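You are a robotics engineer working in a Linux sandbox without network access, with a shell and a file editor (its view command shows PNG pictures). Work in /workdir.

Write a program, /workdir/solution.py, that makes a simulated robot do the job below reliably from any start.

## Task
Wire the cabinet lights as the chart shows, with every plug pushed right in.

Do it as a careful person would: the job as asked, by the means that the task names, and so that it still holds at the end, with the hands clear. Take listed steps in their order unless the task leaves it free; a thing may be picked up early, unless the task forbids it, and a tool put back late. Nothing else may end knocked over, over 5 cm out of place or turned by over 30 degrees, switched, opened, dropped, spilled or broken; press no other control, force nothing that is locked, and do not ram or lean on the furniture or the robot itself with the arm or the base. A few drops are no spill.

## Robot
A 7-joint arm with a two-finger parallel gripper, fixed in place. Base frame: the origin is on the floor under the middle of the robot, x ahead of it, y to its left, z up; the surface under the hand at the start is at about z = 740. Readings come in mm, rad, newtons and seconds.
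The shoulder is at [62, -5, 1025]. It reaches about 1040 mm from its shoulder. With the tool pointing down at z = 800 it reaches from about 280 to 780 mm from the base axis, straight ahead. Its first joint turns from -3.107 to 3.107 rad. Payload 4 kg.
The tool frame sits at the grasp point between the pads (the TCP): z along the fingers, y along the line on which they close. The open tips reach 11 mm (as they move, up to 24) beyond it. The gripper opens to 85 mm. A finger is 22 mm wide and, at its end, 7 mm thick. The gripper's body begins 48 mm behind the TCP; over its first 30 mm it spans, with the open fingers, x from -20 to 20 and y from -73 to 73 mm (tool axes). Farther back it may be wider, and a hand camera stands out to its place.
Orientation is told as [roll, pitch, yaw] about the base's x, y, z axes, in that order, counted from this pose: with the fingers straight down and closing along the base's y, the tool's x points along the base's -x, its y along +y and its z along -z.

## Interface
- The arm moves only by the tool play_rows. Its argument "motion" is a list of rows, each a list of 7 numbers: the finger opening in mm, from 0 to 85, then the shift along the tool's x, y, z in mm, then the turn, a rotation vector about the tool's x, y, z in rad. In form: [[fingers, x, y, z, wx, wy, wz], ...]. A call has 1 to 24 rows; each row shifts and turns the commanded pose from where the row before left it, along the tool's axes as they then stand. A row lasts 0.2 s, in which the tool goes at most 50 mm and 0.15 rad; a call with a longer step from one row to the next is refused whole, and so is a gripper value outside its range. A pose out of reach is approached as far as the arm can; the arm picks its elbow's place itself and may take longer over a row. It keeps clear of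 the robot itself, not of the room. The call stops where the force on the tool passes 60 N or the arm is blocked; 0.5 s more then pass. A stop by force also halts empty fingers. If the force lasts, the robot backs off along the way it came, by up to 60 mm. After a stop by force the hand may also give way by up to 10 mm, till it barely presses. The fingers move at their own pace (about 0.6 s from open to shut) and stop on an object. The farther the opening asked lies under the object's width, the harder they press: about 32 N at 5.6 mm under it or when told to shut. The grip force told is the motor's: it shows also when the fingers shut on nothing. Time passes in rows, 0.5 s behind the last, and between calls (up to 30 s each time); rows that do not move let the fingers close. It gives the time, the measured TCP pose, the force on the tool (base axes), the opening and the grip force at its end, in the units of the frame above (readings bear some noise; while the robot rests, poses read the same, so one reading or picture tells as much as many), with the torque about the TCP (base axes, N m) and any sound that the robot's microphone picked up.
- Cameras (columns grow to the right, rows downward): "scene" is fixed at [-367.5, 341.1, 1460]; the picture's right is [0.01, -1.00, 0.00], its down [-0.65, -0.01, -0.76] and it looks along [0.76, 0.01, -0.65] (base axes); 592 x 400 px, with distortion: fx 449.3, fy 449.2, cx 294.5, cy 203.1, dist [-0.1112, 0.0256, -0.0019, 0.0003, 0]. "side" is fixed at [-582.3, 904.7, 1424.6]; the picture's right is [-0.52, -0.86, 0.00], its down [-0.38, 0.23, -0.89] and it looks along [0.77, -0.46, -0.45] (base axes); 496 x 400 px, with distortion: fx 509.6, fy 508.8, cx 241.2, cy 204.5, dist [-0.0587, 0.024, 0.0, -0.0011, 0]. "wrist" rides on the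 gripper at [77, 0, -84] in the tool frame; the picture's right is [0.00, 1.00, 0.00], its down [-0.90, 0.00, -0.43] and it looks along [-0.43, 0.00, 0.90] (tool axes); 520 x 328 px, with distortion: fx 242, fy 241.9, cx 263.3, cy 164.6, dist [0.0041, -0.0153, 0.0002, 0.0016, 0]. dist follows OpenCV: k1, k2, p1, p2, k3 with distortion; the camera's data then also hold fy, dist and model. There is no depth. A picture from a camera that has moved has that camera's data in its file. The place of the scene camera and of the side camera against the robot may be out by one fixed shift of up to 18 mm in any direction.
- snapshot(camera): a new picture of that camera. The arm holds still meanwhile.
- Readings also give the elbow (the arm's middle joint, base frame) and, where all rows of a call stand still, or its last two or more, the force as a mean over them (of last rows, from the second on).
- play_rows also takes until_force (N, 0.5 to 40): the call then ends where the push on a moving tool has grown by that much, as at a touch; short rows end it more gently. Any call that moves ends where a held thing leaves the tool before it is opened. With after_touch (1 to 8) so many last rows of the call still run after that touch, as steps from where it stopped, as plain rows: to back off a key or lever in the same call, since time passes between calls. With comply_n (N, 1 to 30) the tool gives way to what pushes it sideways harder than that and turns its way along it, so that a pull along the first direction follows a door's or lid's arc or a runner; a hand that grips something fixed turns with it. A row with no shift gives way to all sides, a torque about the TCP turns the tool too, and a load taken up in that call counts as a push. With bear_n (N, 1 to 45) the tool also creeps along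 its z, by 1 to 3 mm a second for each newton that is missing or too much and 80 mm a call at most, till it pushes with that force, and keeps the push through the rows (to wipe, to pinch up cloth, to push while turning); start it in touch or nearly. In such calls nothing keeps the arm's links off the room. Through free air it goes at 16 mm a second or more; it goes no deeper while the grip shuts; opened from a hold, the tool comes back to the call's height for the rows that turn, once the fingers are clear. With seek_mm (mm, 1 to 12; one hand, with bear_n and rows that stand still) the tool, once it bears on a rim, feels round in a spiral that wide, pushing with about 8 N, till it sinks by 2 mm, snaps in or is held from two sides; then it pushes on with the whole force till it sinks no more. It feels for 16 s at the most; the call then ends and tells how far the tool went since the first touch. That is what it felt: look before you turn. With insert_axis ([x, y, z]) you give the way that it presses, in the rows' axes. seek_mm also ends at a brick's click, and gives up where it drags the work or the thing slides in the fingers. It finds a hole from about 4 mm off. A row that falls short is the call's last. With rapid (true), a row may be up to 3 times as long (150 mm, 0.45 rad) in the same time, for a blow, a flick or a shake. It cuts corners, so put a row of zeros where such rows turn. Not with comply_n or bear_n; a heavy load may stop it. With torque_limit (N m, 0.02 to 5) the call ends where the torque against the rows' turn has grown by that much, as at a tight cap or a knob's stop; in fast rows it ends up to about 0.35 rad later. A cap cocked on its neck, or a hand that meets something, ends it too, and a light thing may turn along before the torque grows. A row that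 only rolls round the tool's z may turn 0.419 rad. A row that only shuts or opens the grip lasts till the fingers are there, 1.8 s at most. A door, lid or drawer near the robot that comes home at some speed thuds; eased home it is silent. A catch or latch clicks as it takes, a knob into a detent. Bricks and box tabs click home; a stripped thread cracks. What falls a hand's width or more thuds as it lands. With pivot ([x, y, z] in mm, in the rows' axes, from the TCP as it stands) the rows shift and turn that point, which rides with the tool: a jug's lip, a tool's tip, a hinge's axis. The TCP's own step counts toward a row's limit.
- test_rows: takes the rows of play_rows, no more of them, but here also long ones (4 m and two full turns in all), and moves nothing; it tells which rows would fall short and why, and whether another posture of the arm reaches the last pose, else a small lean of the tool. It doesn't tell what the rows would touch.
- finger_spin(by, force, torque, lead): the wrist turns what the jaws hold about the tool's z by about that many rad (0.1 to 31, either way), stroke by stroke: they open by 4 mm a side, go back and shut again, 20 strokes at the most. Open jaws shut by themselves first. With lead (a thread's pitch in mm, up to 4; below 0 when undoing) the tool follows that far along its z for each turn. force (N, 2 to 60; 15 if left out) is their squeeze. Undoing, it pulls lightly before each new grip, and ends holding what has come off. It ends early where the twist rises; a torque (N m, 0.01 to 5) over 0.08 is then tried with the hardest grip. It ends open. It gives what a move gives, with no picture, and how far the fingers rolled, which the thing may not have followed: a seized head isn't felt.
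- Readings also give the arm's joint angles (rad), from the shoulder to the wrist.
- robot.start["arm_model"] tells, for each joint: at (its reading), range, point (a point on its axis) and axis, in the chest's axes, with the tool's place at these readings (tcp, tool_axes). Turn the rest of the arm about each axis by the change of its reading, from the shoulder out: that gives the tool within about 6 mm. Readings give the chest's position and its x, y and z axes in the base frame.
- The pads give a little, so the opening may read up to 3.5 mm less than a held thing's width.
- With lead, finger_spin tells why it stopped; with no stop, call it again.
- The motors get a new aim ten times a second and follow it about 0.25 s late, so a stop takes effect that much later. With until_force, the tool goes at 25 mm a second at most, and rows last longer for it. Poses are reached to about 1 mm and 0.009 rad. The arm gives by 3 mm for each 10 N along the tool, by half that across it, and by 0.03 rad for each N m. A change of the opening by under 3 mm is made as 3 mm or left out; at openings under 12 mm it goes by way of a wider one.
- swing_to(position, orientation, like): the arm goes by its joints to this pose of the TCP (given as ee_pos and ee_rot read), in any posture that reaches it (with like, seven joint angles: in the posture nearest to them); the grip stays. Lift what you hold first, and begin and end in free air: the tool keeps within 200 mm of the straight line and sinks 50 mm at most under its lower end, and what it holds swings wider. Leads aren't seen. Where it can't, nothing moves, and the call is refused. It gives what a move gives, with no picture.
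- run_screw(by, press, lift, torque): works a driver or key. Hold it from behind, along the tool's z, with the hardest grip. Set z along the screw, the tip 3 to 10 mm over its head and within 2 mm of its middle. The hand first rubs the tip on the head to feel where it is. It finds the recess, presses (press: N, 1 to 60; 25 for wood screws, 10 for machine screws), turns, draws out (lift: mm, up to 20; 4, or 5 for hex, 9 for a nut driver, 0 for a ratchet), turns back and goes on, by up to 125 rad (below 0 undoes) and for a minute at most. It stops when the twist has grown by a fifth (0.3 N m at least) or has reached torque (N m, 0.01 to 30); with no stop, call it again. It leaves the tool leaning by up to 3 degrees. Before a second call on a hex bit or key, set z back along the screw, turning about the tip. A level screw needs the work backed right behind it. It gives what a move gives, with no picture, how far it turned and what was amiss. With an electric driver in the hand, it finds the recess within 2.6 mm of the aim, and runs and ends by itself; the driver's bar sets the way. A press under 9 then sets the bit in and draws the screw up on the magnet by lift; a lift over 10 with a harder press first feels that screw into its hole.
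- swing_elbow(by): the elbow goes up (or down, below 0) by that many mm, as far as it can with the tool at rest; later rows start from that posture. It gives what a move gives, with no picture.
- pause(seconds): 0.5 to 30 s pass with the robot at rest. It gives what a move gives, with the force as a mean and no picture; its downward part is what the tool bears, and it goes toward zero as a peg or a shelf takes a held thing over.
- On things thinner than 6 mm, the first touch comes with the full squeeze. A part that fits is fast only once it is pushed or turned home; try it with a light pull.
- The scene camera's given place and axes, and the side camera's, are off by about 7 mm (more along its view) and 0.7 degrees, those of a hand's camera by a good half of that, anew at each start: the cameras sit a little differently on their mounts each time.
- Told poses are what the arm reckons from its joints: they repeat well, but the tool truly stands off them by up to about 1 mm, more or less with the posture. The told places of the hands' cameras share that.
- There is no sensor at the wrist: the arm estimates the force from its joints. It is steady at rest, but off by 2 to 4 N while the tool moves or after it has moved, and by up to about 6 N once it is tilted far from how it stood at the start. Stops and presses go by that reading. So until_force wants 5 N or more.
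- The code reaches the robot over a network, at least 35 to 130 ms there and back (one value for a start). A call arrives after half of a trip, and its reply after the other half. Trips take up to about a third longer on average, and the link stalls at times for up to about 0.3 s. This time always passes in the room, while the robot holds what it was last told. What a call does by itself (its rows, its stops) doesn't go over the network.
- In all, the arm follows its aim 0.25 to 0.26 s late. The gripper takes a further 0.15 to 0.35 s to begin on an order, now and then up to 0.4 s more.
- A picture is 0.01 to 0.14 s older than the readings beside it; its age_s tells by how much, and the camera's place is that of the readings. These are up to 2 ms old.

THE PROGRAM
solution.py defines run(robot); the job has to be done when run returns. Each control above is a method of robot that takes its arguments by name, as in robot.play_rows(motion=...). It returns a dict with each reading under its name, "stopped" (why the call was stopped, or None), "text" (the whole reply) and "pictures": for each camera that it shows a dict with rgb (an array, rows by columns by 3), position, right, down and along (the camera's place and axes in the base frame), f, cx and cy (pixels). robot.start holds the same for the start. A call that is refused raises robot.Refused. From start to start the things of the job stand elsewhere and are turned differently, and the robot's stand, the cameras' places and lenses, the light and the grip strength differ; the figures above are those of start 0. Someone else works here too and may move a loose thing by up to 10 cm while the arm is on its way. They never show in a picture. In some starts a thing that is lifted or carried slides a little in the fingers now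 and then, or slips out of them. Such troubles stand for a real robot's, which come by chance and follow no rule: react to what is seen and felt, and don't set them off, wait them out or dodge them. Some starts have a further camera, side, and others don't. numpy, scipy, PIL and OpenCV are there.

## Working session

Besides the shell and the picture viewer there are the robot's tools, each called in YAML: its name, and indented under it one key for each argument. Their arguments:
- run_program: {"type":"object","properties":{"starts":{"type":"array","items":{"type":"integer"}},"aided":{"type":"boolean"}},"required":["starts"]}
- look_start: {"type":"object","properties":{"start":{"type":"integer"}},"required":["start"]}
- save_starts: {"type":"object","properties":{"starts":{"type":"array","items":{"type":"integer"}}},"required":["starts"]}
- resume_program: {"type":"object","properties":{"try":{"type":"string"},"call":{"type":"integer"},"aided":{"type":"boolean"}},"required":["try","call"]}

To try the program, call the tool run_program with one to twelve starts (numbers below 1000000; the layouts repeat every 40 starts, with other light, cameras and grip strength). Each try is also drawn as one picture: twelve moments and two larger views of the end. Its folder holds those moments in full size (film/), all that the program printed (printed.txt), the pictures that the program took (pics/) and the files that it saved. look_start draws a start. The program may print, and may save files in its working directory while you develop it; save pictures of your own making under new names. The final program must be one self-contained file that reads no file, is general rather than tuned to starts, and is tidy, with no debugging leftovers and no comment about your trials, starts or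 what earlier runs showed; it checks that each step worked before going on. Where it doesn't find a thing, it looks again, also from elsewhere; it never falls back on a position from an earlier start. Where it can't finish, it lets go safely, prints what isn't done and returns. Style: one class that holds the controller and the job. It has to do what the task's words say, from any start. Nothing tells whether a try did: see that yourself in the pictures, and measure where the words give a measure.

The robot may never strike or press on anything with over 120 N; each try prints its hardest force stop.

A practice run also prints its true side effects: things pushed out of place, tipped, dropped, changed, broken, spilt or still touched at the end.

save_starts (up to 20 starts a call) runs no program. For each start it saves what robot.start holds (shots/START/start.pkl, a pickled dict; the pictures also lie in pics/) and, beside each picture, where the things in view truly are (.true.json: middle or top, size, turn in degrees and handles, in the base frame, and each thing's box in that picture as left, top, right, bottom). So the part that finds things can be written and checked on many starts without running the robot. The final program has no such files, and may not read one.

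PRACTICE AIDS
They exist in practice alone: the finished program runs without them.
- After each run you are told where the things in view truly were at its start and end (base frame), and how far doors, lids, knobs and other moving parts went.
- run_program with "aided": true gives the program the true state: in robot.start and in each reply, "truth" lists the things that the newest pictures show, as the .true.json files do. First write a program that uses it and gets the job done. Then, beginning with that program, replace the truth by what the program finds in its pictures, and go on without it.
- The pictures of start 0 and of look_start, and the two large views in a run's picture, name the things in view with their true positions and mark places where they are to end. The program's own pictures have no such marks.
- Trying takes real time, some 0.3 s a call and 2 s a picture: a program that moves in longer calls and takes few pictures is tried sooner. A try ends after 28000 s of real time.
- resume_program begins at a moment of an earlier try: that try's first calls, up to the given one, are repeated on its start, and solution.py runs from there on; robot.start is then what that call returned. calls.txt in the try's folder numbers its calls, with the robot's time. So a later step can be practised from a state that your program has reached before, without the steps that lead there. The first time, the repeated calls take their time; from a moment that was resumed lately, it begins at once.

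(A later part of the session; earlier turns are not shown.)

```bash
cd /workdir && wc core.py && cat mk.sh t_job.py t_drag.py
```

```text
 1064  6724 57264 core.py
#!/bin/bash
cat /workdir/core.py /workdir/$1 > /workdir/solution.py

import pickle, time
np.set_printoptions(suppress=True, linewidth=200, legacy='1.25')
def run(robot):
    J=LightWiring(robot); out=open('log.txt','w'); pics=[]
    def log(*w):
        print(f"{J.reply['time_s']:.0f}",*w,file=out,flush=True)
        if w[0]=='push' and 'snap' not in str(w[3]) or w[0]=='posture': print(*w[:5])
    J.log=log
    look=J.look
    def look2(camera='wrist'):
        p=look(camera); pics.append(dict(p,plugged=set(J.plugged),t=J.reply['time_s'])); log('pic',len(pics)-1); return p
    J.look=look2
    put=J.put_down
    def put2():
        log('put_down',J.to_board(J.tcp).round(),J.held is not None,J.reply['stopped'],J.reply.get('heard'),J.reply['opening'],J.force.round()); put()
    J.put_down=put2
    note=J.note
    def note2(r):
        x=note(r)
        if r.get('heard') and 'snap' not in str(r['heard']) or r.get('stopped') and 'snap' not in str(r.get('heard')): log('note',r.get('heard'),str(r.get('stopped'))[:60],J.to_board(J.tcp).round(),J.force.round())
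        return x
    J.note=note2
    try: J.work()
    finally: pickle.dump(dict(origin=J.origin,heading=J.heading,mount=J.mount_error,pics=pics),open('survey.pkl','wb'))
    print('plugged',len(J.plugged),'pics',len(pics))

import pickle
np.set_printoptions(suppress=True, linewidth=200, legacy='1.25')
def run(robot):
    J=LightWiring(robot); J.origin,J.heading,J.mount_error=np.array(ORIGIN),HEADING,np.array(MOUNT)
    J.lean=J.measured_lean(); J.opening=0; J.held=dict(width=14,pitch=0.,offset=np.array([-4,0,20.]))
    def tell(tag):
        r=robot.snapshot(camera='scene'); P=[J.to_board(t['centre']).round().tolist()+[t['yaw'],t['tilt']] for t in r['truth'] if t['name']=='white light plug']
        print(tag,J.to_board(J.tcp).round(),[p for p in P if p[1]<-22 and np.linalg.norm(np.array(p[:3])-J.to_board(J.tcp))>30])
    tell('start')
    spot=J.from_board([537,-85,PLUG_Z])
    J.carry(*J.hanging_pose(spot + 48 * UP), step=20); tell('hang')
    J.carry(*J.hanging_pose(spot + 5 * UP), step=5); tell('touch')
    a,l0=J.aim.copy(),J.lean.copy(); b=J.from_board([237,END_D,TABLE+115]); l1=np.array([l0[0]+J.wrapped(J.heading-l0[0]),0,0])
    for t in (.25,.5,.75,1):
        J.carry(a+t*(b-a),l0+t*(l1-l0)); tell(t)
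    J.carry(*J.socket_pose('splitter 3',-85,6),step=15); tell('measure')
    J.carry(*J.socket_pose('splitter 3',-35,0),step=12); tell('near')
ORIGIN,HEADING,MOUNT=[310.48153553587616, 500.5128721016238, 0.0],0.7866551392552271,[-0.9603357529743596, 2.1106967620432107, -0.576227111358921, 0.00030394367833319586, -0.0024503135347306616, -0.0010128772460586781]
END_D=-85
```

```bash
cd /workdir && sed -n 1,420p core.py
```

```text
"""Wires the cabinet lights as the chart shows.

Units are mm, rad and N. The board frame has s along the socket faces (from the
driver's socket toward the lights), d in the direction of plugging in, and z up.
"""
import cv2
import numpy as np
from scipy.ndimage import gaussian_filter1d
from scipy.optimize import least_squares
from scipy.spatial.transform import Rotation
from scipy.special import expit

CHART = [("black", "driver OUT", "sensor IN"), ("grey", "sensor OUT", "splitter IN"),
         ("white", "splitter 1", "light 1"), ("white", "splitter 2", "light 2"),
         ("white", "splitter 3", "light 3")]
SOCKETS = {"driver OUT": 0, "sensor IN": 51, "sensor OUT": 87, "splitter IN": 129,
           "splitter 1": 165, "splitter 2": 201, "splitter 3": 237,
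           "light 1": 286, "light 2": 347, "light 3": 408}
TABLE = 740.0
PLUG_Z, SOCKET_Z, UNIT_TOP = TABLE + 7, TABLE + 49.5, TABLE + 64
# The board, the driver, the sensor and splitter, the lights: s, d and height over the bench.
BOARD_BOXES = [(-29, 441, -1, 121, 17, 37), (-24, 24, -1, 111, 36, 65), (35, 252, -1, 56, 36, 65),
               (257, 437, -1, 84, 36, 65)]
# Places (s, d) from which the bench round the board is searched.
SEARCH_SPOTS = [(-90, 130), (560, 130), (200, -70), (520, -50), (-110, -50), (740, 90),
                (100, 180), (340, 180), (-260, 60)]
STRIP = -85.0  # d of the free strip in front of the board, where plugs are laid down
BENCH_EDGE = -185.0
# Along a plug, from its middle: the barrel's tip, the body's two ends, the end of the sleeve.
PLUG_TIP, PLUG_FRONT, PLUG_BACK, PLUG_TAIL = 24.0, 15.0, -13.0, -24.0
GRIP_BACK, LEAD_LENGTH = 4.0, 405.0
HOME_SEEN = 13.6  # how far before the socket the outline of a plug that is home has its middle
# Edges of a held plug that the wrist camera sees: along, up, and from where to where across.
HELD_EDGES = {"barrel": (23.3, 1.9, 0.0, 1.7), "front": (13.6, 6.1, 3.4, 5.4),
              "ridge": (-10.3, 6.0, 0.0, 5.0), "back": (-12.1, -5.1, 4.6, 6.2),
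              "sleeve": (-23.1, -1.5, 1.9, 2.8)}
PLUG_SCORE, FAINT_SCORE, WHITE_FROM = 0.62, 0.45, 0.26

UP = np.array([0.0, 0.0, 1.0])
TOOL_DOWN = np.diag([-1.0, 1.0, -1.0])
CAMERA_IN_TOOL = np.array([77.0, 0.0, -84.0])
SHOULDER = np.array([60.0, 0.0, 1025.0])
WIDE, TIPS, TRAVEL_Z = 85.0, 24.0, TABLE + 120
TOUCH, TUG, PUSHES = 10.0, 14.0, (28.0, 40.0)
TRIES = 12


class LightWiring:
    """The controller and the job."""

    class Mishap(Exception):
        """A step went wrong, and another try may do."""

    class Unfinished(Exception):
        """A part of the job can't be done."""

    def __init__(self, robot):
        self.robot = robot
        self.note(robot.start)
        self.aim, self.lean = self.tcp, np.zeros(3)
        self.lean = self.measured_lean()
        self.opening = WIDE
        self.mount_error = np.zeros(6)
        self.origin, self.heading = np.zeros(3), 0.0
        self.spots = list(SEARCH_SPOTS)
        self.benches = []  # the latest maps of the bench, newest first
        self.loose = []  # the plugs last seen lying on the bench
        self.awkward = []  # places where a grip has failed
        self.plugged = set()
        self.held = None  # the grip on what is in the fingers
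        self.traces = []  # where the lead in hand was laid down or fell, newest last
        self.strangers = []  # the plugs that lay about before its free end was laid down

    # ---------------------------------------------------------------- geometry

    @staticmethod
    def way(heading):
        return np.array([np.cos(heading), np.sin(heading), 0.0])

    @staticmethod
    def wrapped(angle):
        return (angle + np.pi) % (2 * np.pi) - np.pi

    @staticmethod
    def apart(thing, other):
        return np.linalg.norm(thing["at"] - other["at"])

    @staticmethod
    def outward(point):
        return np.arctan2(point[1], point[0] - SHOULDER[0])

    @staticmethod
    def attitude(lean):
        """Tool axes for a lean (heading, pitch, roll).

        The camera is behind, and the pitch points the fingers toward the heading.
        """
        return Rotation.from_euler("ZYX", [lean[0], -lean[1], lean[2]]).as_matrix() @ TOOL_DOWN

    def board_axes(self):
        return np.array([self.way(self.heading - np.pi / 2), self.way(self.heading), UP])

    def from_board(self, points):
        return self.origin + np.asarray(points, float) @ self.board_axes()

    def to_board(self, points):
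        return (np.asarray(points, float) - self.origin) @ self.board_axes().T

    @staticmethod
    def tip_reach(opening):
        """How far the finger tips stand beyond the TCP."""
        return np.sqrt(57.0 ** 2 - (opening / 2 - 6) ** 2) - 33

    @staticmethod
    def in_reach(tcp, axes):
        return 255 < np.linalg.norm(tcp - 309.5 * axes[:, 2] - SHOULDER) < 714

    # ------------------------------------------------------------------ motion

    def note(self, reply):
        self.reply = reply
        self.tcp = np.array(reply["ee_pos"], float)
        self.axes = Rotation.from_euler("xyz", reply["ee_rot"]).as_matrix() @ TOOL_DOWN
        self.force = np.array(reply.get("mean force", reply["ft_force"]), float)
        return reply

    def measured_lean(self):
        heading, pitch, roll = Rotation.from_matrix(self.axes @ TOOL_DOWN).as_euler("ZYX")
        return np.array([self.lean[0] + self.wrapped(heading - self.lean[0]), -pitch, roll])

    def wrist_turn(self, point, heading):
        """About where joint 7 stands with the flipped wrist at that point and heading."""
        return self.wrapped(heading - self.outward(point) - 0.6)

    def rows_to(self, goal, lean, step):
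        """Rows along a straight line, turning the way on which joint 7 has room."""
        turn = lean - self.lean
        rough = (self.wrist_turn(goal, lean[0]) - self.wrist_turn(self.aim, self.lean[0])
                 + self.wrapped(self.outward(goal) - self.outward(self.aim)))
        turn[0] = rough + self.wrapped(turn[0] - rough)
        n = int(max(np.linalg.norm(goal - self.aim) / step, abs(turn).sum() / 0.14)) + 1
        poses = [(self.aim + t * (goal - self.aim), self.lean + t * turn)
                 for t in np.linspace(0, 1, n + 1)]
        rows = []
        for (start, before), (end, after) in zip(poses, poses[1:]):
            axes = self.attitude(before)
            spin = Rotation.from_matrix(axes.T @ self.attitude(after)).as_rotvec()
            rows.append([float(x) for x in (self.opening, *(axes.T @ (end - start)), *spin)])
        return rows, poses[1:]

    def move(self, goal, lean=None, opening=None, step=40.0, **options):
        """Goes straight to a pose; tells whether the tool got there."""
        lean = self.lean if lean is None else np.array(lean, float)
        self.opening = self.opening if opening is None else opening
        rows, poses = self.rows_to(np.array(goal, float), lean, step)
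        for first in range(0, len(rows), 24):
            reply = self.note(self.robot.play_rows(motion=rows[first:first + 24], **options))
            self.aim, self.lean = poses[first:first + 24][-1]
            off, turned = self.tcp - self.aim, self.measured_lean() - self.lean
            pressing = np.linalg.norm(self.force) > 8
            if reply["stopped"] or (not pressing and (np.linalg.norm(off) > 8
                                                      or abs(turned).max() > 0.06)):
                self.aim, self.lean = self.tcp, self.measured_lean()
                return False
            if not pressing:
                self.aim, self.lean = self.aim + 0.4 * off, self.lean + 0.4 * turned
        return True

    def swing(self, goal, lean):
        """Goes by the joints to a posture with the wrist flipped, where joint 7 has room."""
        azimuth = np.arctan2(goal[1], goal[0])
        like = [azimuth - 0.3, 0.6, -0.45, 1.3, 0.35 - np.pi, -1.3, 0.0]
        angles = Rotation.from_matrix(self.attitude(lean) @ TOOL_DOWN).as_euler("xyz")
        try:
            self.note(self.robot.swing_to(position=[float(x) for x in goal],
                                          orientation=[float(x) for x in angles],
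                                          like=[float(x) for x in like]))
        except self.robot.Refused:
            return False
        self.aim, self.lean = self.tcp, self.measured_lean()
        return not self.reply["stopped"] and np.linalg.norm(self.tcp - goal) < 5

    def rise(self, z=TRAVEL_Z):
        if self.aim[2] < z - 5:
            self.move([*self.aim[:2], z], step=25)

    def travel(self, goal, lean, opening):
        """Takes the empty hand to a pose, over the top of the board."""
        self.rise()
        above = np.array([*goal[:2], max(goal[2], TRAVEL_Z)])
        for _ in range(2):
            if self.move(above, lean, opening) and self.reply["joint angles"][5] < 0:
                return goal[2] >= TRAVEL_Z or self.move(goal, lean, step=25)
            self.log("posture", self.reply["joint angles"], self.reply["stopped"], (self.tcp - above).round())
            self.move([*(0.85 * self.aim[:2]), TABLE + 330])
            rest = self.from_board([205, -50, TABLE + 350])
            self.swing(rest, (self.outward(rest), 0, 0))
        return False

    # ----------------------------------------------------------------- cameras

    def look(self, camera="wrist"):
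        picture = dict(self.robot.snapshot(camera=camera)["pictures"][camera])
        if camera != "wrist":
            return picture
        picture["hand"] = (self.tcp, self.axes, self.reply["opening"])
        return self.corrected(picture, self.mount_error)

    def view_pose(self, target, height, heading):
        """A pose from which the wrist camera sees the target, clear of the fingers."""
        swerve = self.wrapped(self.outward(target) - heading)
        for effort in np.arange(0, 1.01, 0.05):
            lean = (heading + swerve * min(1, 2 * effort), 0.7 * effort, 0)
            camera = target - height * np.tan(0.3 + 0.8 * lean[1]) * self.way(lean[0])
            camera[2] = TABLE + height
            tcp = camera - self.attitude(lean) @ CAMERA_IN_TOOL
            if self.in_reach(tcp, self.attitude(lean)):
                return tcp, lean
        tcp = SHOULDER + 430 * self.way(self.outward(target))
        tcp[2] = TABLE + height - 84
        return tcp, (self.outward(target), 0, 0)

    @staticmethod
    def corrected(picture, error):
        """The picture with its camera shifted and turned in the camera's own axes."""
        axes = np.array([picture["right"], picture["down"], picture["along"]]).T
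        right, down, along = (axes @ Rotation.from_rotvec(error[3:]).as_matrix()).T
        return dict(picture, position=picture["position"] + axes @ error[:3],
                    right=right, down=down, along=along)

    @staticmethod
    def project(picture, points):
        """Pixels of points in the base frame; far outside the picture if out of view."""
        offset = np.asarray(points, float) - picture["position"]
        depth = np.maximum(offset @ picture["along"], 1e-3)
        x, y = offset @ picture["right"] / depth, offset @ picture["down"] / depth
        k1, k2, p1, p2, k3 = picture.get("dist", np.zeros(5))
        square = x * x + y * y
        r2 = np.minimum(square, 2.2)
        gain = 1 + k1 * r2 + k2 * r2 ** 2 + k3 * r2 ** 3
        u = picture["f"] * (x * gain + 2 * p1 * x * y + p2 * (r2 + 2 * x * x)) + picture["cx"]
        v = (picture.get("fy", picture["f"]) * (y * gain + p1 * (r2 + 2 * y * y) + 2 * p2 * x * y)
             + picture["cy"])
        return np.where((square < 6)[..., None], np.stack([u, v], -1), -999.0)

    def free_view(self, picture, margin=4.0):
        """1 where the fingers don't cover the picture."""
        free = np.ones(picture["rgb"].shape[:2], np.uint8)
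        if "hand" in picture:
            tcp, axes, opening = picture["hand"]
            tip, y = self.tip_reach(opening), opening / 2
            pieces = [(11, y, y + 14, tip - 42, tip), (15, y - 3, y + 32, tip - 54, tip - 36),
                      (18, y - 14, 80, tip - 64, tip - 50)]
            for half, inner, outer, top, bottom in pieces:
                for side in (-1, 1):
                    corners = [(a, side * b, c) for a in (-half - margin, half + margin)
                               for b in (inner - margin, outer + margin)
                               for c in (top, bottom + margin)]
                    pixels = self.project(picture, tcp + np.array(corners) @ axes.T)
                    cv2.fillConvexPoly(free, cv2.convexHull(pixels.astype(np.int32)), 0)
        return free

    def sample(self, picture, points, image=None):
        """The picture's colours (or another image's values) at a grid of points."""
        image = picture["rgb"] if image is None else image
        pixels = self.project(picture, points).astype(np.float32)
        return cv2.remap(image.astype(np.float32), pixels[..., 0], pixels[..., 1], cv2.INTER_LINEAR)

    @staticmethod
    def grid(first, second, third):
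        """Points with columns along the first coordinate and rows along the other that varies."""
        a, b, c = np.meshgrid(first, second, third, indexing="ij")
        points = np.stack([a, b, c], -1)
        return np.swapaxes(points.reshape(len(first), -1, 3), 0, 1)

    # ------------------------------------------------------- finding the board

    @staticmethod
    def tones(rgb):
        """Log brightness and warmth of colours."""
        rgb = rgb + 8.0
        return np.log(rgb.mean(-1)), (rgb[..., 0] - rgb[..., 2]) / rgb.sum(-1)

    @staticmethod
    def board_pattern(s, d):
        """Brightness and warmth of the board's top, as seen from above."""
        tone = np.full(s.shape + (2,), (-0.35, 0.2), np.float32)
        tone[(s > -28) & (s < 441) & (d > 0) & (d < 120)] = (-0.9, 0.3)
        tone[(abs(s) < 23) & (d > 0) & (d < 110)] = (-1.5, 0.0)
        tone[(abs(s - 69) < 33) & (d > 0) & (d < 55)] = (-0.55, -0.04)
        tone[(abs(s - 183) < 68) & (d > 0) & (d < 46)] = (0.0, 0.0)
        for light in (286, 347, 408):
            radius = np.hypot(s - light, d - 55)
            tone[(radius < 28) | ((abs(s - light) < 13) & (d > 0) & (d < 55))] = (-0.35, 0.0)
            tone[radius < 23] = (0.0, 0.04)
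        return tone

    def match_board(self, picture, centre, span, headings, cell):
        """The best (score, origin, heading) of the board within span of a centre."""
        xs, ys = (np.arange(c - span - 260, c + span + 260, cell) for c in centre[:2])
        tones = self.tones(self.sample(picture, self.grid(xs, ys, [UNIT_TOP])))
        n = int(260 / cell)
        y, x = np.mgrid[-n:n + 1, -n:n + 1] * cell
        best = (-1.0, np.zeros(3), 0.0)
        for heading in headings:
            s = x * np.sin(heading) - y * np.cos(heading) + 205
            d = x * np.cos(heading) + y * np.sin(heading) + 55
            mask = ((s > -35) & (s < 448) & (d > -8) & (d < 112)).astype(np.float32)
            pattern, score = self.board_pattern(s, d), 0
            for k, (tone, noise) in enumerate(zip(tones, (0.1, 0.02))):
                weight = (pattern[..., k] - pattern[..., k][mask > 0].mean()) * mask
                spread = (cv2.filter2D(tone * tone, -1, mask)
                          - cv2.filter2D(tone, -1, mask) ** 2 / mask.sum())
                score = score + (cv2.filter2D(tone, -1, weight / np.linalg.norm(weight))
                                 / np.sqrt(np.maximum(spread, 0) + mask.sum() * noise ** 2) / 2)
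            row, column = np.unravel_index(score.argmax(), score.shape)
            if score.max() > best[0]:
                origin = (np.array([xs[column], ys[row], 0.0]) - 55 * self.way(heading)
                          - 205 * self.way(heading - np.pi / 2))
                best = (float(score.max()), origin, heading)
        return best

    def find_board(self):
        """Finds the board roughly with the fixed cameras, then from above with the wrist's."""
        headings = np.radians(np.arange(-90, 91, 3))
        pictures = self.robot.start["pictures"]
        fixed = [name for name in pictures if name != "wrist"]
        for azimuth in (None, -0.6, 0.0, 0.6, 1.2):
            if azimuth is not None:
                self.swing(400 * self.way(azimuth) + 1120 * UP, (azimuth, 0, 0))
                pictures = {name: self.look(name) for name in fixed + ["wrist"]}
            score = 0
            for name in sorted(pictures, key=lambda name: name == "wrist"):
                if score < 0.6:
                    match = self.match_board(pictures[name], (300, 0), 600, headings, 4.0)
                    if match[0] > score:
                        score, self.origin, self.heading = match
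            if score < 0.45:
                continue
            lean = (self.heading, 0, 0)
            if not any(self.swing(self.from_board([s, -50, 1090]), lean) for s in (205, 100, 300)):
                continue
            self.move(self.from_board([205, -10, 1000]), lean, WIDE)
            near = self.heading + np.radians(np.arange(-6, 6.1, 0.75))
            score, self.origin, self.heading = self.match_board(
                self.look(), self.from_board([205, 55, 0]), 100, near, 2.0)
            if score > 0.55:
                return
        raise self.Unfinished("the board with the lights was not found")

    def find_hole(self, picture, s, span, free):
        """The pixel of the socket's hole near s, or None where it doesn't show."""
        cell = 0.25
        steps = np.arange(-span - 5, span + 5 + cell / 2, cell)
        points = self.from_board(self.grid(s + steps, [0.0], SOCKET_Z + steps))
        light = np.log(self.sample(picture, points).mean(-1) + 8)
        y, x = np.mgrid[-20:21, -20:21] * cell
        radius, sector = np.hypot(x, y), np.floor(np.arctan2(y, x) / (np.pi / 3)) % 6
        rim = (radius > 3.1) & (radius < 4.0)

        def mean(mask):
            return cv2.filter2D(light, -1, (mask / mask.sum()).astype(np.float32))

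        middle = mean(radius < 2.6)
        weakest = np.min([mean(rim & (sector == k)) for k in range(6)], 0) - middle
        response = cv2.GaussianBlur(mean(rim) - middle, (0, 0), 1.5)
        weakest[:20], weakest[-20:], weakest[:, :20], weakest[:, -20:] = -1, -1, -1, -1
        row, column = np.unravel_index(weakest.argmax(), weakest.shape)
        window = np.s_[row - 6:row + 7, column - 6:column + 7]
        around = points[row - 18:row + 19, column - 18:column + 19]
        if weakest.max() < 0.12 or self.sample(picture, around, free).min() < 0.99:
            return None
        weight = np.maximum(response[window] - 0.8 * response[window].max(), 0)
        centre = (points[window] * weight[..., None]).sum((0, 1)) / weight.sum()
        return self.project(picture, centre)

    def fit_sockets(self, pictures, span):
        """Fits the board's pose and the wrist camera's mounting error to the holes seen."""
        sightings = []
        for picture in pictures:
            true = self.corrected(picture, self.mount_error)
            free = self.free_view(true)
            for s in SOCKETS.values():
                sight = self.to_board(true["position"]) - (s, 0, SOCKET_Z)
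                if -sight[1] > 0.45 * np.linalg.norm(sight) and np.linalg.norm(sight) < 260:
                    pixel = self.find_hole(true, s, span, free)
                    if pixel is not None:
                        sightings.append((picture, s, pixel))

        def misses(x):
            self.origin, self.heading = np.array([x[0], x[1], 0.0]), x[2]
            off = [self.project(self.corrected(picture, x[3:]), self.from_board([s, 0, SOCKET_Z]))
                   - pixel for picture, s, pixel in sightings]
            return np.concatenate([np.ravel(off), x[3:6] / 8, x[6:] / 0.015])

        start = np.r_[self.origin[:2], self.heading, self.mount_error]
        if len(sightings) < 12:
            return 0
        fit = least_squares(misses, start, loss="soft_l1", x_scale="jac")
        off = np.linalg.norm(misses(fit.x)[:-6].reshape(-1, 2), axis=1)
        self.mount_error = fit.x[3:]
        self.log("fit", len(off), np.round(np.percentile(off, [50, 90, 100]), 2), fit.x.round(3))
        return int((off < 3).sum())

    def measure_board(self):
        """Looks at the sockets from several sides, which also calibrates the wrist camera."""
        views = [(25, -45, 105, 0.0, 0.25), (50, -40, 105, -0.8, 0.2), (183, -45, 115, 0.0, -0.1),
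                 (219, -45, 100, 0.0, 0.25), (350, -40, 105, 0.8, 0.2), (378, -45, 105, 0.0, 0.25)]
        pictures = []
        for shift in (0, 25):
            self.mount_error = np.zeros(6)
            for s, d, height, turn, pitch in views:
                if self.move(self.from_board([s + shift, d, TABLE + height]),
                             (self.heading + turn, pitch, 0)):
                    pictures.append(self.look())
            if self.fit_sockets(pictures, 10) and self.fit_sockets(pictures, 3) >= 16:
                return
        raise self.Unfinished("the sockets were not found")

    # ------------------------------------------------------- finding the leads
```

```bash
cd /workdir && sed -n 420,760p core.py
```

```text
    # ------------------------------------------------------- finding the leads

    def obstacles(self):
        """Boxes round the board, its units and the plugs that are in."""
        return BOARD_BOXES + [(SOCKETS[name] - 8, SOCKETS[name] + 8, -41, 0, 41, 58)
                              for name in self.plugged]

    def shadow(self, picture, boxes):
        """1 where these boxes cover the picture."""
        covered = np.zeros(picture["rgb"].shape[:2], np.uint8)
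        for s0, s1, d0, d1, z0, z1 in boxes:
            corners = [(s, d, TABLE + z) for s in (s0, s1) for d in (d0, d1) for z in (z0, z1)]
            s = np.linspace(0, 1, 9)[:, None, None]
            points = self.from_board(corners)
            pixels = self.project(picture, points[:4] * s + points[4:] * (1 - s)).reshape(-1, 2)
            pixels = pixels[pixels[:, 0] != -999]
            if len(pixels) > 2:
                cv2.fillConvexPoly(covered, cv2.convexHull(pixels.astype(np.int32)), 1)
        return covered

    def bench_map(self, picture, level=PLUG_Z):
        """The bench from above at the plugs' height, in 1 mm cells of the base frame.

        'dark' is near 1 on black leads, 'pale' on grey and white ones, and both are near 0 on
        wood. 'light' is the log brightness against the wood's, and 'seen' tells where the bench
        shows at all.
        """
        height = picture["position"][2] - level
        centre = picture["position"] + picture["along"] * height
        span = min(1.45 * height, 430)
        xs, ys = (np.arange(round(c - span), c + span) for c in centre[:2])
        points = self.grid(xs, ys, [level])
        boxes = self.obstacles() if level == PLUG_Z else BOARD_BOXES
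        clear = self.free_view(picture, 1.5) & (1 - self.shadow(picture, boxes))
        seen = self.sample(picture, points, clear) > 0.99
        seen &= np.linalg.norm(points - picture["position"], axis=-1) < 2.1 * height
        seen &= self.to_board(points)[..., 1] > BENCH_EDGE + 2
        rgb = self.sample(picture, points) + 8
        warm, light = np.log(rgb[..., 0] / rgb[..., 2]), np.log(rgb.mean(-1))
        wood = seen & (warm > np.percentile(warm[seen], 85) - 0.15)
        weight = (wood & (warm < np.median(warm[wood]) + 0.15)).astype(np.float32)

        def local(values):
            return ((cv2.blur(values * weight, (71, 71)) + 0.02 * np.median(values[wood]))
                    / (cv2.blur(weight, (71, 71)) + 0.02))

        light, cold = light - local(light), local(warm) - warm
        dark = (np.clip((-light - 0.22) / 0.22, 0, 1)
                * np.clip((cold - 0.35 * light - 0.12) / 0.12, 0, 1))
        pale = np.clip((cold - 0.03) / 0.25, 0, 1) * np.clip((light + 0.5) / 0.2, 0, 1)
        return {"corner": np.array([xs[0], ys[0]]), "camera": picture["position"], "level": level,
                "dark": dark * seen, "pale": pale * seen, "light": light,
                "seen": seen.astype(np.float32)}

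    @staticmethod
    def at(bench, layer, points):
        """A layer of the bench map at points of the base frame."""
        cells = (np.asarray(points)[..., :2] - bench["corner"]).astype(np.float32)
        flat = cells.reshape(1, -1, 2)
        values = cv2.remap(bench[layer], flat[..., 0], flat[..., 1], cv2.INTER_LINEAR)
        return values.reshape(cells.shape[:-1])

    @staticmethod
    def plug_outline(along, across, smear=(0.0, 0.0), with_barrel=False):
        """Distance outside a plug's outline; smear is how far its top seems shifted."""
        half, x = (PLUG_FRONT - PLUG_BACK) / 2, along - (PLUG_FRONT + PLUG_BACK) / 2
        normal = np.array([-smear[1], smear[0]]) / (np.hypot(*smear) + 1e-6)
        body = np.maximum(np.maximum(abs(x) - half - 0.9 * abs(smear[0]),
                                     abs(across) - 7 - 0.9 * abs(smear[1])),
                          abs(x * normal[0] + across * normal[1])
                          - half * abs(normal[0]) - 7 * abs(normal[1]))
        radius = np.interp(along, [PLUG_TAIL - 1, PLUG_TAIL, PLUG_BACK], [2.0, 2.8, 4.0])
        cord = np.maximum(abs(across) - radius * np.hypot(1, smear[1] / 7), along)
        barrel = np.maximum(abs(across) - 2.4 * np.hypot(1, smear[1] / 7),
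                            abs(along - PLUG_FRONT) - (PLUG_TIP - PLUG_FRONT))
        return np.min([body, cord, barrel if with_barrel else body], 0)

    def fit_plug(self, bench, layer, x, y, heading):
        """Fits a plug's outline to a layer of the bench map, from a first guess."""
        along, across = np.mgrid[-32:29, -17:18].astype(float)
        first = np.array([x, y, bench["level"]])
        points = (first + along[..., None] * self.way(heading)
                  + across[..., None] * self.way(heading + np.pi / 2))
        cover, seen = self.at(bench, layer, points), self.at(bench, "seen", points) > 0.99
        sight = first - bench["camera"]
        slant, blur = 7 * sight / -sight[2], 0.35 + np.linalg.norm(sight) / 600

        def model(pose):
            ways = np.array([self.way(pose[2]), self.way(pose[2] + np.pi / 2)])
            local = (points - (pose[0], pose[1], first[2])) @ ways.T
            outside = self.plug_outline(local[..., 0], local[..., 1], ways @ slant, layer == "pale")
            return local, outside, expit(-outside / blur) - cover

        fit = least_squares(lambda pose: model(pose)[2][seen], (x, y, heading), x_scale=(1, 1, 0.05),
                            loss="soft_l1", f_scale=0.3, max_nfev=12, ftol=1e-3)
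        local, outside, misfit = model(fit.x)
        along, across = local[..., 0], local[..., 1]
        core = (outside < -2.5) & (along > PLUG_BACK) & (along < PLUG_FRONT)
        rim = (outside > 1.5) & (outside < 4.5) & seen & (along > PLUG_TAIL)
        parts = [rim & (along > PLUG_BACK) & (across > 0), rim & (along > PLUG_BACK) & (across < 0),
                 rim & (along < PLUG_BACK), rim & (along > PLUG_FRONT)]
        tail = (outside < -0.7) & (along < PLUG_BACK - 4) & (along > PLUG_TAIL) & seen
        if not core.any() or seen[core].mean() < 0.85 or min(map(np.sum, parts + [tail])) < 10:
            return None
        at, heading = np.array([fit.x[0], fit.x[1], first[2]]), fit.x[2]
        rays = np.array([self.way(heading + turn) for turn in np.arange(-1, 1.01, 0.1)])
        behind = at + PLUG_TAIL * self.way(heading) - np.arange(4, 20)[:, None, None] * rays
        cord = (self.at(bench, layer, behind) + 0.5 * (1 - self.at(bench, "seen", behind))).mean(0)
        wood = 1 - np.maximum(cover, 0.7 * (self.at(bench, "dark", points)
                                            + self.at(bench, "pale", points)))
        score = (cover[core & seen].mean() ** 2 * np.mean([wood[part].mean() for part in parts])
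                 * (0.5 + 0.5 * cover[tail].mean()) * min(1, 0.5 + cord.max()))
        light = np.percentile(self.at(bench, "light", points[core & seen] + slant * (1, 1, 0)), 60)
        return {"at": at, "heading": heading, "score": score, "light": light,
                "misfit": np.mean(misfit[seen & (outside < 4.5)] ** 2),
                "colour": "black" if layer == "dark" else "white" if light > WHITE_FROM else "grey"}

    def find_plugs(self, bench):
        """The plugs that lie on the bench in this map."""
        y, x = np.mgrid[-17:18, -17:18] * 2.0
        headings, kernels = np.radians(np.arange(0, 360, 10)), []
        for heading in headings:
            along = x * np.cos(heading) + y * np.sin(heading)
            outside = self.plug_outline(along, y * np.cos(heading) - x * np.sin(heading))
            inside, rim = (outside < 0) & (along > -28), (outside > 3) & (outside < 8) & (along > -28)
            kernels.append((inside / inside.sum() - rim / rim.sum()).astype(np.float32))
        found = []
        for layer in ("dark", "pale"):
            cover = cv2.resize(bench[layer], None, fx=0.5, fy=0.5, interpolation=cv2.INTER_AREA)
            responses = [cv2.filter2D(cover, -1, kernel) for kernel in kernels]
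            best, which = np.max(responses, 0), np.argmax(responses, 0)
            rows, columns = np.nonzero((best > 0.42) & (best == cv2.dilate(best, np.ones((7, 7)))))
            for i in np.argsort(-best[rows, columns])[:16]:
                x, y = bench["corner"] + (2 * columns[i] + 0.5, 2 * rows[i] + 0.5)
                heading = headings[which[rows[i], columns[i]]]
                found += [self.fit_plug(bench, layer, x, y, heading + turn) for turn in (0, np.pi)]
        plugs = []
        for plug in sorted(filter(None, found), key=lambda plug: 3 * plug["misfit"] - plug["score"]):
            if plug["score"] > FAINT_SCORE and all(self.apart(plug, other) > 12 for other in plugs):
                plugs.append(plug)
        return plugs

    def find_cords(self, bench, colour):
        """Straight stretches of cord of a colour with free bench on both sides."""
        layer = "dark" if colour == "black" else "pale"
        cover, taken = bench[layer], bench["dark"] + bench["pale"] + 1 - bench["seen"]
        y, x = np.mgrid[-22:23, -22:23]
        headings, responses = np.radians(np.arange(0, 180, 10)), []
        for heading in headings:
            along = abs(x * np.cos(heading) + y * np.sin(heading))
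            across = abs(y * np.cos(heading) - x * np.sin(heading))
            cord, sides = (along < 13) & (across < 1.2), (along < 13) & (across > 5) & (across < 17)
            responses.append(cv2.filter2D(cover, -1, (cord / cord.sum()).astype(np.float32))
                             - 3 * cv2.filter2D(taken, -1, (sides / sides.sum()).astype(np.float32)))
        best, which = np.max(responses, 0), np.argmax(responses, 0)
        rows, columns = np.nonzero((best > 0.55) & (best == cv2.dilate(best, np.ones((13, 13)))))
        cords = []
        for row, column in zip(rows, columns):
            at, heading = np.r_[bench["corner"] + (column, row), PLUG_Z], headings[which[row, column]]
            at += (at - bench["camera"]) * 5 / (bench["camera"][2] - PLUG_Z)
            light = bench["light"][row - 1:row + 2, column - 1:column + 2].mean()
            if layer == "dark" or (light > 0.7 * WHITE_FROM) == (colour == "white"):
                cords.append({"at": at, "heading": heading, "score": min(best[row, column], 1)})
        return cords

    def survey(self, least=PLUG_SCORE):
        """Maps the bench under the hand; gives the plugs that lie there."""
        bench = self.bench_map(self.look())
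        found = self.find_plugs(bench)
        plugs = [plug for plug in found if plug["score"] > PLUG_SCORE]

        def outdated(plug):
            ends = plug["at"] + np.outer([-28, 0, 24], self.way(plug["heading"]))
            return (self.at(bench, "seen", ends).min() > 0.99
                    or any(self.apart(plug, new) < 14 for new in plugs))

        self.loose = [plug for plug in self.loose if not outdated(plug)] + plugs
        self.benches = [bench] + self.benches[:7]
        self.log("survey", self.to_board(self.tcp).round(), [(p["colour"][0], *self.to_board(p["at"])[:2].round().tolist(), round(float(np.degrees(self.wrapped(p["heading"] - self.heading)))), round(float(p["score"]), 2)) for p in found])
        return [plug for plug in found if plug["score"] > least]

    def survey_at(self, target, height, least=PLUG_SCORE):
        self.travel(*self.view_pose(np.array(target), height, self.heading), WIDE)
        return self.survey(least)

    def clutter(self, points):
        """How much of these points is taken up, by the newest map that shows each."""
        taken = np.full(points.shape[:-1], 0.1)
        for bench in self.benches[::-1]:
            seen = self.at(bench, "seen", points) > 0.99
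            taken[seen] = (self.at(bench, "dark", points) + self.at(bench, "pale", points))[seen]
        return taken.mean()

    # -------------------------------------------------------- choosing a grip

    def hand_points(self, opening):
        """Points on the outside of the fingers and the camera, in the tool frame."""
        heights = np.r_[0:48:3.5, 50:111:6]
        knots = [0, 7, 42, 47, 55, 65, 75, 90, 110]
        deep = np.interp(heights, knots, [11, 11, 12, 14, 14, 20, 20, 20, 20])
        wide = np.interp(heights, knots, np.array([7, 13.5, 13.5, 26, 29, 37, 46, 63, 73])
                         + opening * np.array([0.5, 0.5, 0.5, 0.5, 0.6, 0.5, 0.37, 0, 0]))
        points = [(a * x, b * y, TIPS - h) for h, x, y in zip(heights, deep, wide)
                  for a in (-1, 0, 1) for b in np.linspace(-1, 1, 9)]
        points += [(x, y, TIPS - 106) for x in (65, 85, 105) for y in range(-45, 46, 15)]
        return np.array(points)

    def clearance(self, points, plugs):
        """The least distance of points from the board and from plugs, coming from above."""
        def distance(local, low, high):
            return np.linalg.norm(np.maximum(np.maximum(low - local, local - high), 0), axis=1).min()

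        local = self.to_board(points)
        gaps = [distance(local, np.array([s0, d0, 0]), np.array([s1, d1, TABLE + top]))
                for s0, s1, d0, d1, _, top in self.obstacles()]
        for plug in plugs:
            axes = np.array([self.way(plug["heading"]), self.way(plug["heading"] + np.pi / 2), UP])
            gaps.append(2 + distance((points - plug["at"]) @ axes.T, np.array([-19, -7, -99]),
                                     np.array([21, 7, 7])))
        return min(gaps)

    def plan_grip(self, thing):
        """The most upright grip on a plug or a stretch of cord that is clear and in reach."""
        at, is_plug, heading = thing["at"], "colour" in thing, thing["heading"]
        way, across = self.way(heading), self.way(heading + np.pi / 2)
        if is_plug and self.clearance(at + np.outer([PLUG_TIP, -28], way), []) < 1:
            return None
        backward = (abs(self.wrist_turn(at, heading)) > 2.6 if is_plug
                    else np.cos(heading - self.outward(at)) < 0)
        others = [plug for plug in self.loose if self.apart(plug, thing) > 12]
        rolls = (0, -0.1, 0.1, -0.2, 0.2, -0.3, 0.3) if is_plug else (0,)
        leans = sorted(((pitch, roll) for pitch in np.arange(-0.3, 0.61, 0.1).round(1) for roll in rolls),
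                       key=lambda lean: abs(lean[0]) + 3.5 * abs(lean[1]) + 0.3 * (lean[0] < 0))
        for pitch, roll in leans:
            lean = np.array([heading + np.pi * backward, pitch, roll])
            axes = self.attitude(lean)
            for opening in (30, 23) if is_plug else (16,):
                sunk = 11 * abs(np.sin(pitch)) + (opening / 2 + 7) * abs(np.sin(roll))
                tips = at - is_plug * GRIP_BACK * way
                tips[2] = TABLE + (max(3, 1.5 + sunk) if is_plug else 0.5 + sunk)
                tcp = tips - TIPS * axes[:, 2]
                if not (self.in_reach(tcp, axes) and self.in_reach(tcp + 95 * UP, axes)):
                    break
                gap = self.clearance(tcp + self.hand_points(opening) @ axes.T, others)
                if gap < 4:
                    continue
                ready = is_plug and not backward and abs(roll) < 0.15 and -0.25 < pitch < 0.35
                under = np.array([tips + a * way + b * across for a in range(-12, 13, 2)
                                  for b in (-20, -17, -14, -11, 11, 14, 17, 20)])
                s, d, _ = self.to_board(at)
                cost = (abs(pitch) + 3.5 * abs(roll) + (not ready) + 2 * (1 - thing["score"])
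                        + 2 / gap + 0.2 * (opening == 23) + 3 * self.clutter(under)
                        + 2 * sum(np.linalg.norm(place - at) < 20 for place in self.awkward)
                        - 0.6 * (d < -25 and 0 < s < 560))
                return {"thing": thing, "tcp": tcp, "lean": lean, "opening": opening, "ready": ready,
                        "backward": is_plug and backward, "cost": cost, "gap": gap}
        return None

    def best_grip(self, things):
        return min(filter(None, map(self.plan_grip, things)), key=lambda grip: grip["cost"],
                   default=None)

    def cord_grip(self, colour):
        """A grip on a loose lead's cord in the newest map, best a little behind a plug."""
        loops_end = max([SOCKETS[name] + 90 for name in self.plugged], default=-np.inf)
        plugs = [plug["at"] for plug in self.loose if plug["colour"] == colour]
        grips = []
        for cord in self.find_cords(self.benches[0], colour):
            s, d, _ = self.to_board(cord["at"])
            apart = min([np.linalg.norm(cord["at"] - at) for at in plugs], default=200)
            if apart > 45 and (colour != "white" or d > 0 or not 60 < s < loops_end):
                grip = self.plan_grip(cord)
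                if grip:
                    grips.append(dict(grip, cost=grip["cost"] + apart / 150))
        return min(grips, key=lambda grip: grip["cost"], default=None)

    # ---------------------------------------------------------- taking a lead

    def grasp(self, grip):
        """Goes down on a plug or cord and shuts the fingers on it."""
        thing = grip["thing"]
        self.awkward.append(thing["at"])
        self.log("grasp", thing.get("colour"), self.to_board(thing["at"]).round(), grip["lean"].round(2), grip["opening"], round(grip["gap"], 1), round(float(grip["cost"]), 2))
        if not self.move(grip["tcp"] + 66 * UP, grip["lean"], grip["opening"], step=4):
            raise self.Mishap("the hand didn't get over the lead")
        self.move(grip["tcp"], grip["lean"], step=5, until_force=TOUCH)
        if self.tcp[2] > grip["tcp"][2] + 3.5:
            raise self.Mishap("the fingers met something on the way down")
        self.shut(grip, thing["at"])
        self.awkward.pop()
        self.loose = [plug for plug in self.loose if plug is not thing]

    def shut(self, grip, at):
        """Shuts the fingers and notes where the thing lies in them."""
        self.move(self.aim, opening=0)
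        self.held = dict(grip, offset=self.axes.T @ (at - self.tcp), pitch=grip["lean"][1],
                         width=self.reply["opening"])
        least, most = (12, 15.6) if "colour" in grip["thing"] else (1, 5)
        self.log("shut", self.reply["opening"], self.held["offset"].round(1), self.force.round(1))
        if not least < self.reply["opening"] < most:
            self.held = None
            raise self.Mishap("the fingers didn't shut on the lead as expected")

    def take(self, grip, colour):
        """Looks again from just above, and takes the plug or cord as it then lies."""
        thing = grip["thing"]
        self.awkward.append(thing["at"])
        if not self.travel(grip["tcp"] + 75 * UP, grip["lean"], 56):
            raise self.Mishap("the lead is out of reach")
        things = [plug for plug in self.survey(FAINT_SCORE) if plug["colour"] == colour]
        if "colour" not in thing:
            things = self.find_cords(self.benches[0], colour)
        self.awkward.pop()
        grip = self.best_grip([new for new in things if self.apart(new, thing) < 20
                               and abs(np.sin(new["heading"] - thing["heading"])) < 0.4])
        if grip is None:
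            self.awkward.append(thing["at"])
            raise self.Mishap("the lead doesn't lie as it was seen")
        self.grasp(dict(grip, colour=colour))

    def choose_grip(self, colour, plugs):
        """The best grip on a lead of a colour, looking closer at the plugs if none is good."""
        plugs = [plug for plug in plugs if plug["colour"] == colour]
        grip = self.best_grip(plugs)
        for plug in plugs:
            if grip is None or grip["cost"] > 2.5:
                closer = self.survey_at(plug["at"] + 25 * self.way(self.heading), 220)
                grip = self.best_grip([new for new in closer if new["colour"] == colour]) or grip
        for plug in plugs:
            if grip is None or grip["cost"] > 2.5:
                self.survey_at(plug["at"] - 70 * self.way(plug["heading"]), 260)
                grip = self.cord_grip(colour) or grip
        return grip

    def take_lead(self, colour):
        """Searches for a loose lead of a colour, and takes it by a plug or else by its cord."""
        while self.traces:
            self.survey_at(self.traces.pop(), 260)
        known = [plug for plug in self.loose if plug["colour"] == colour]
        while known:
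            best = self.best_grip(known)
```

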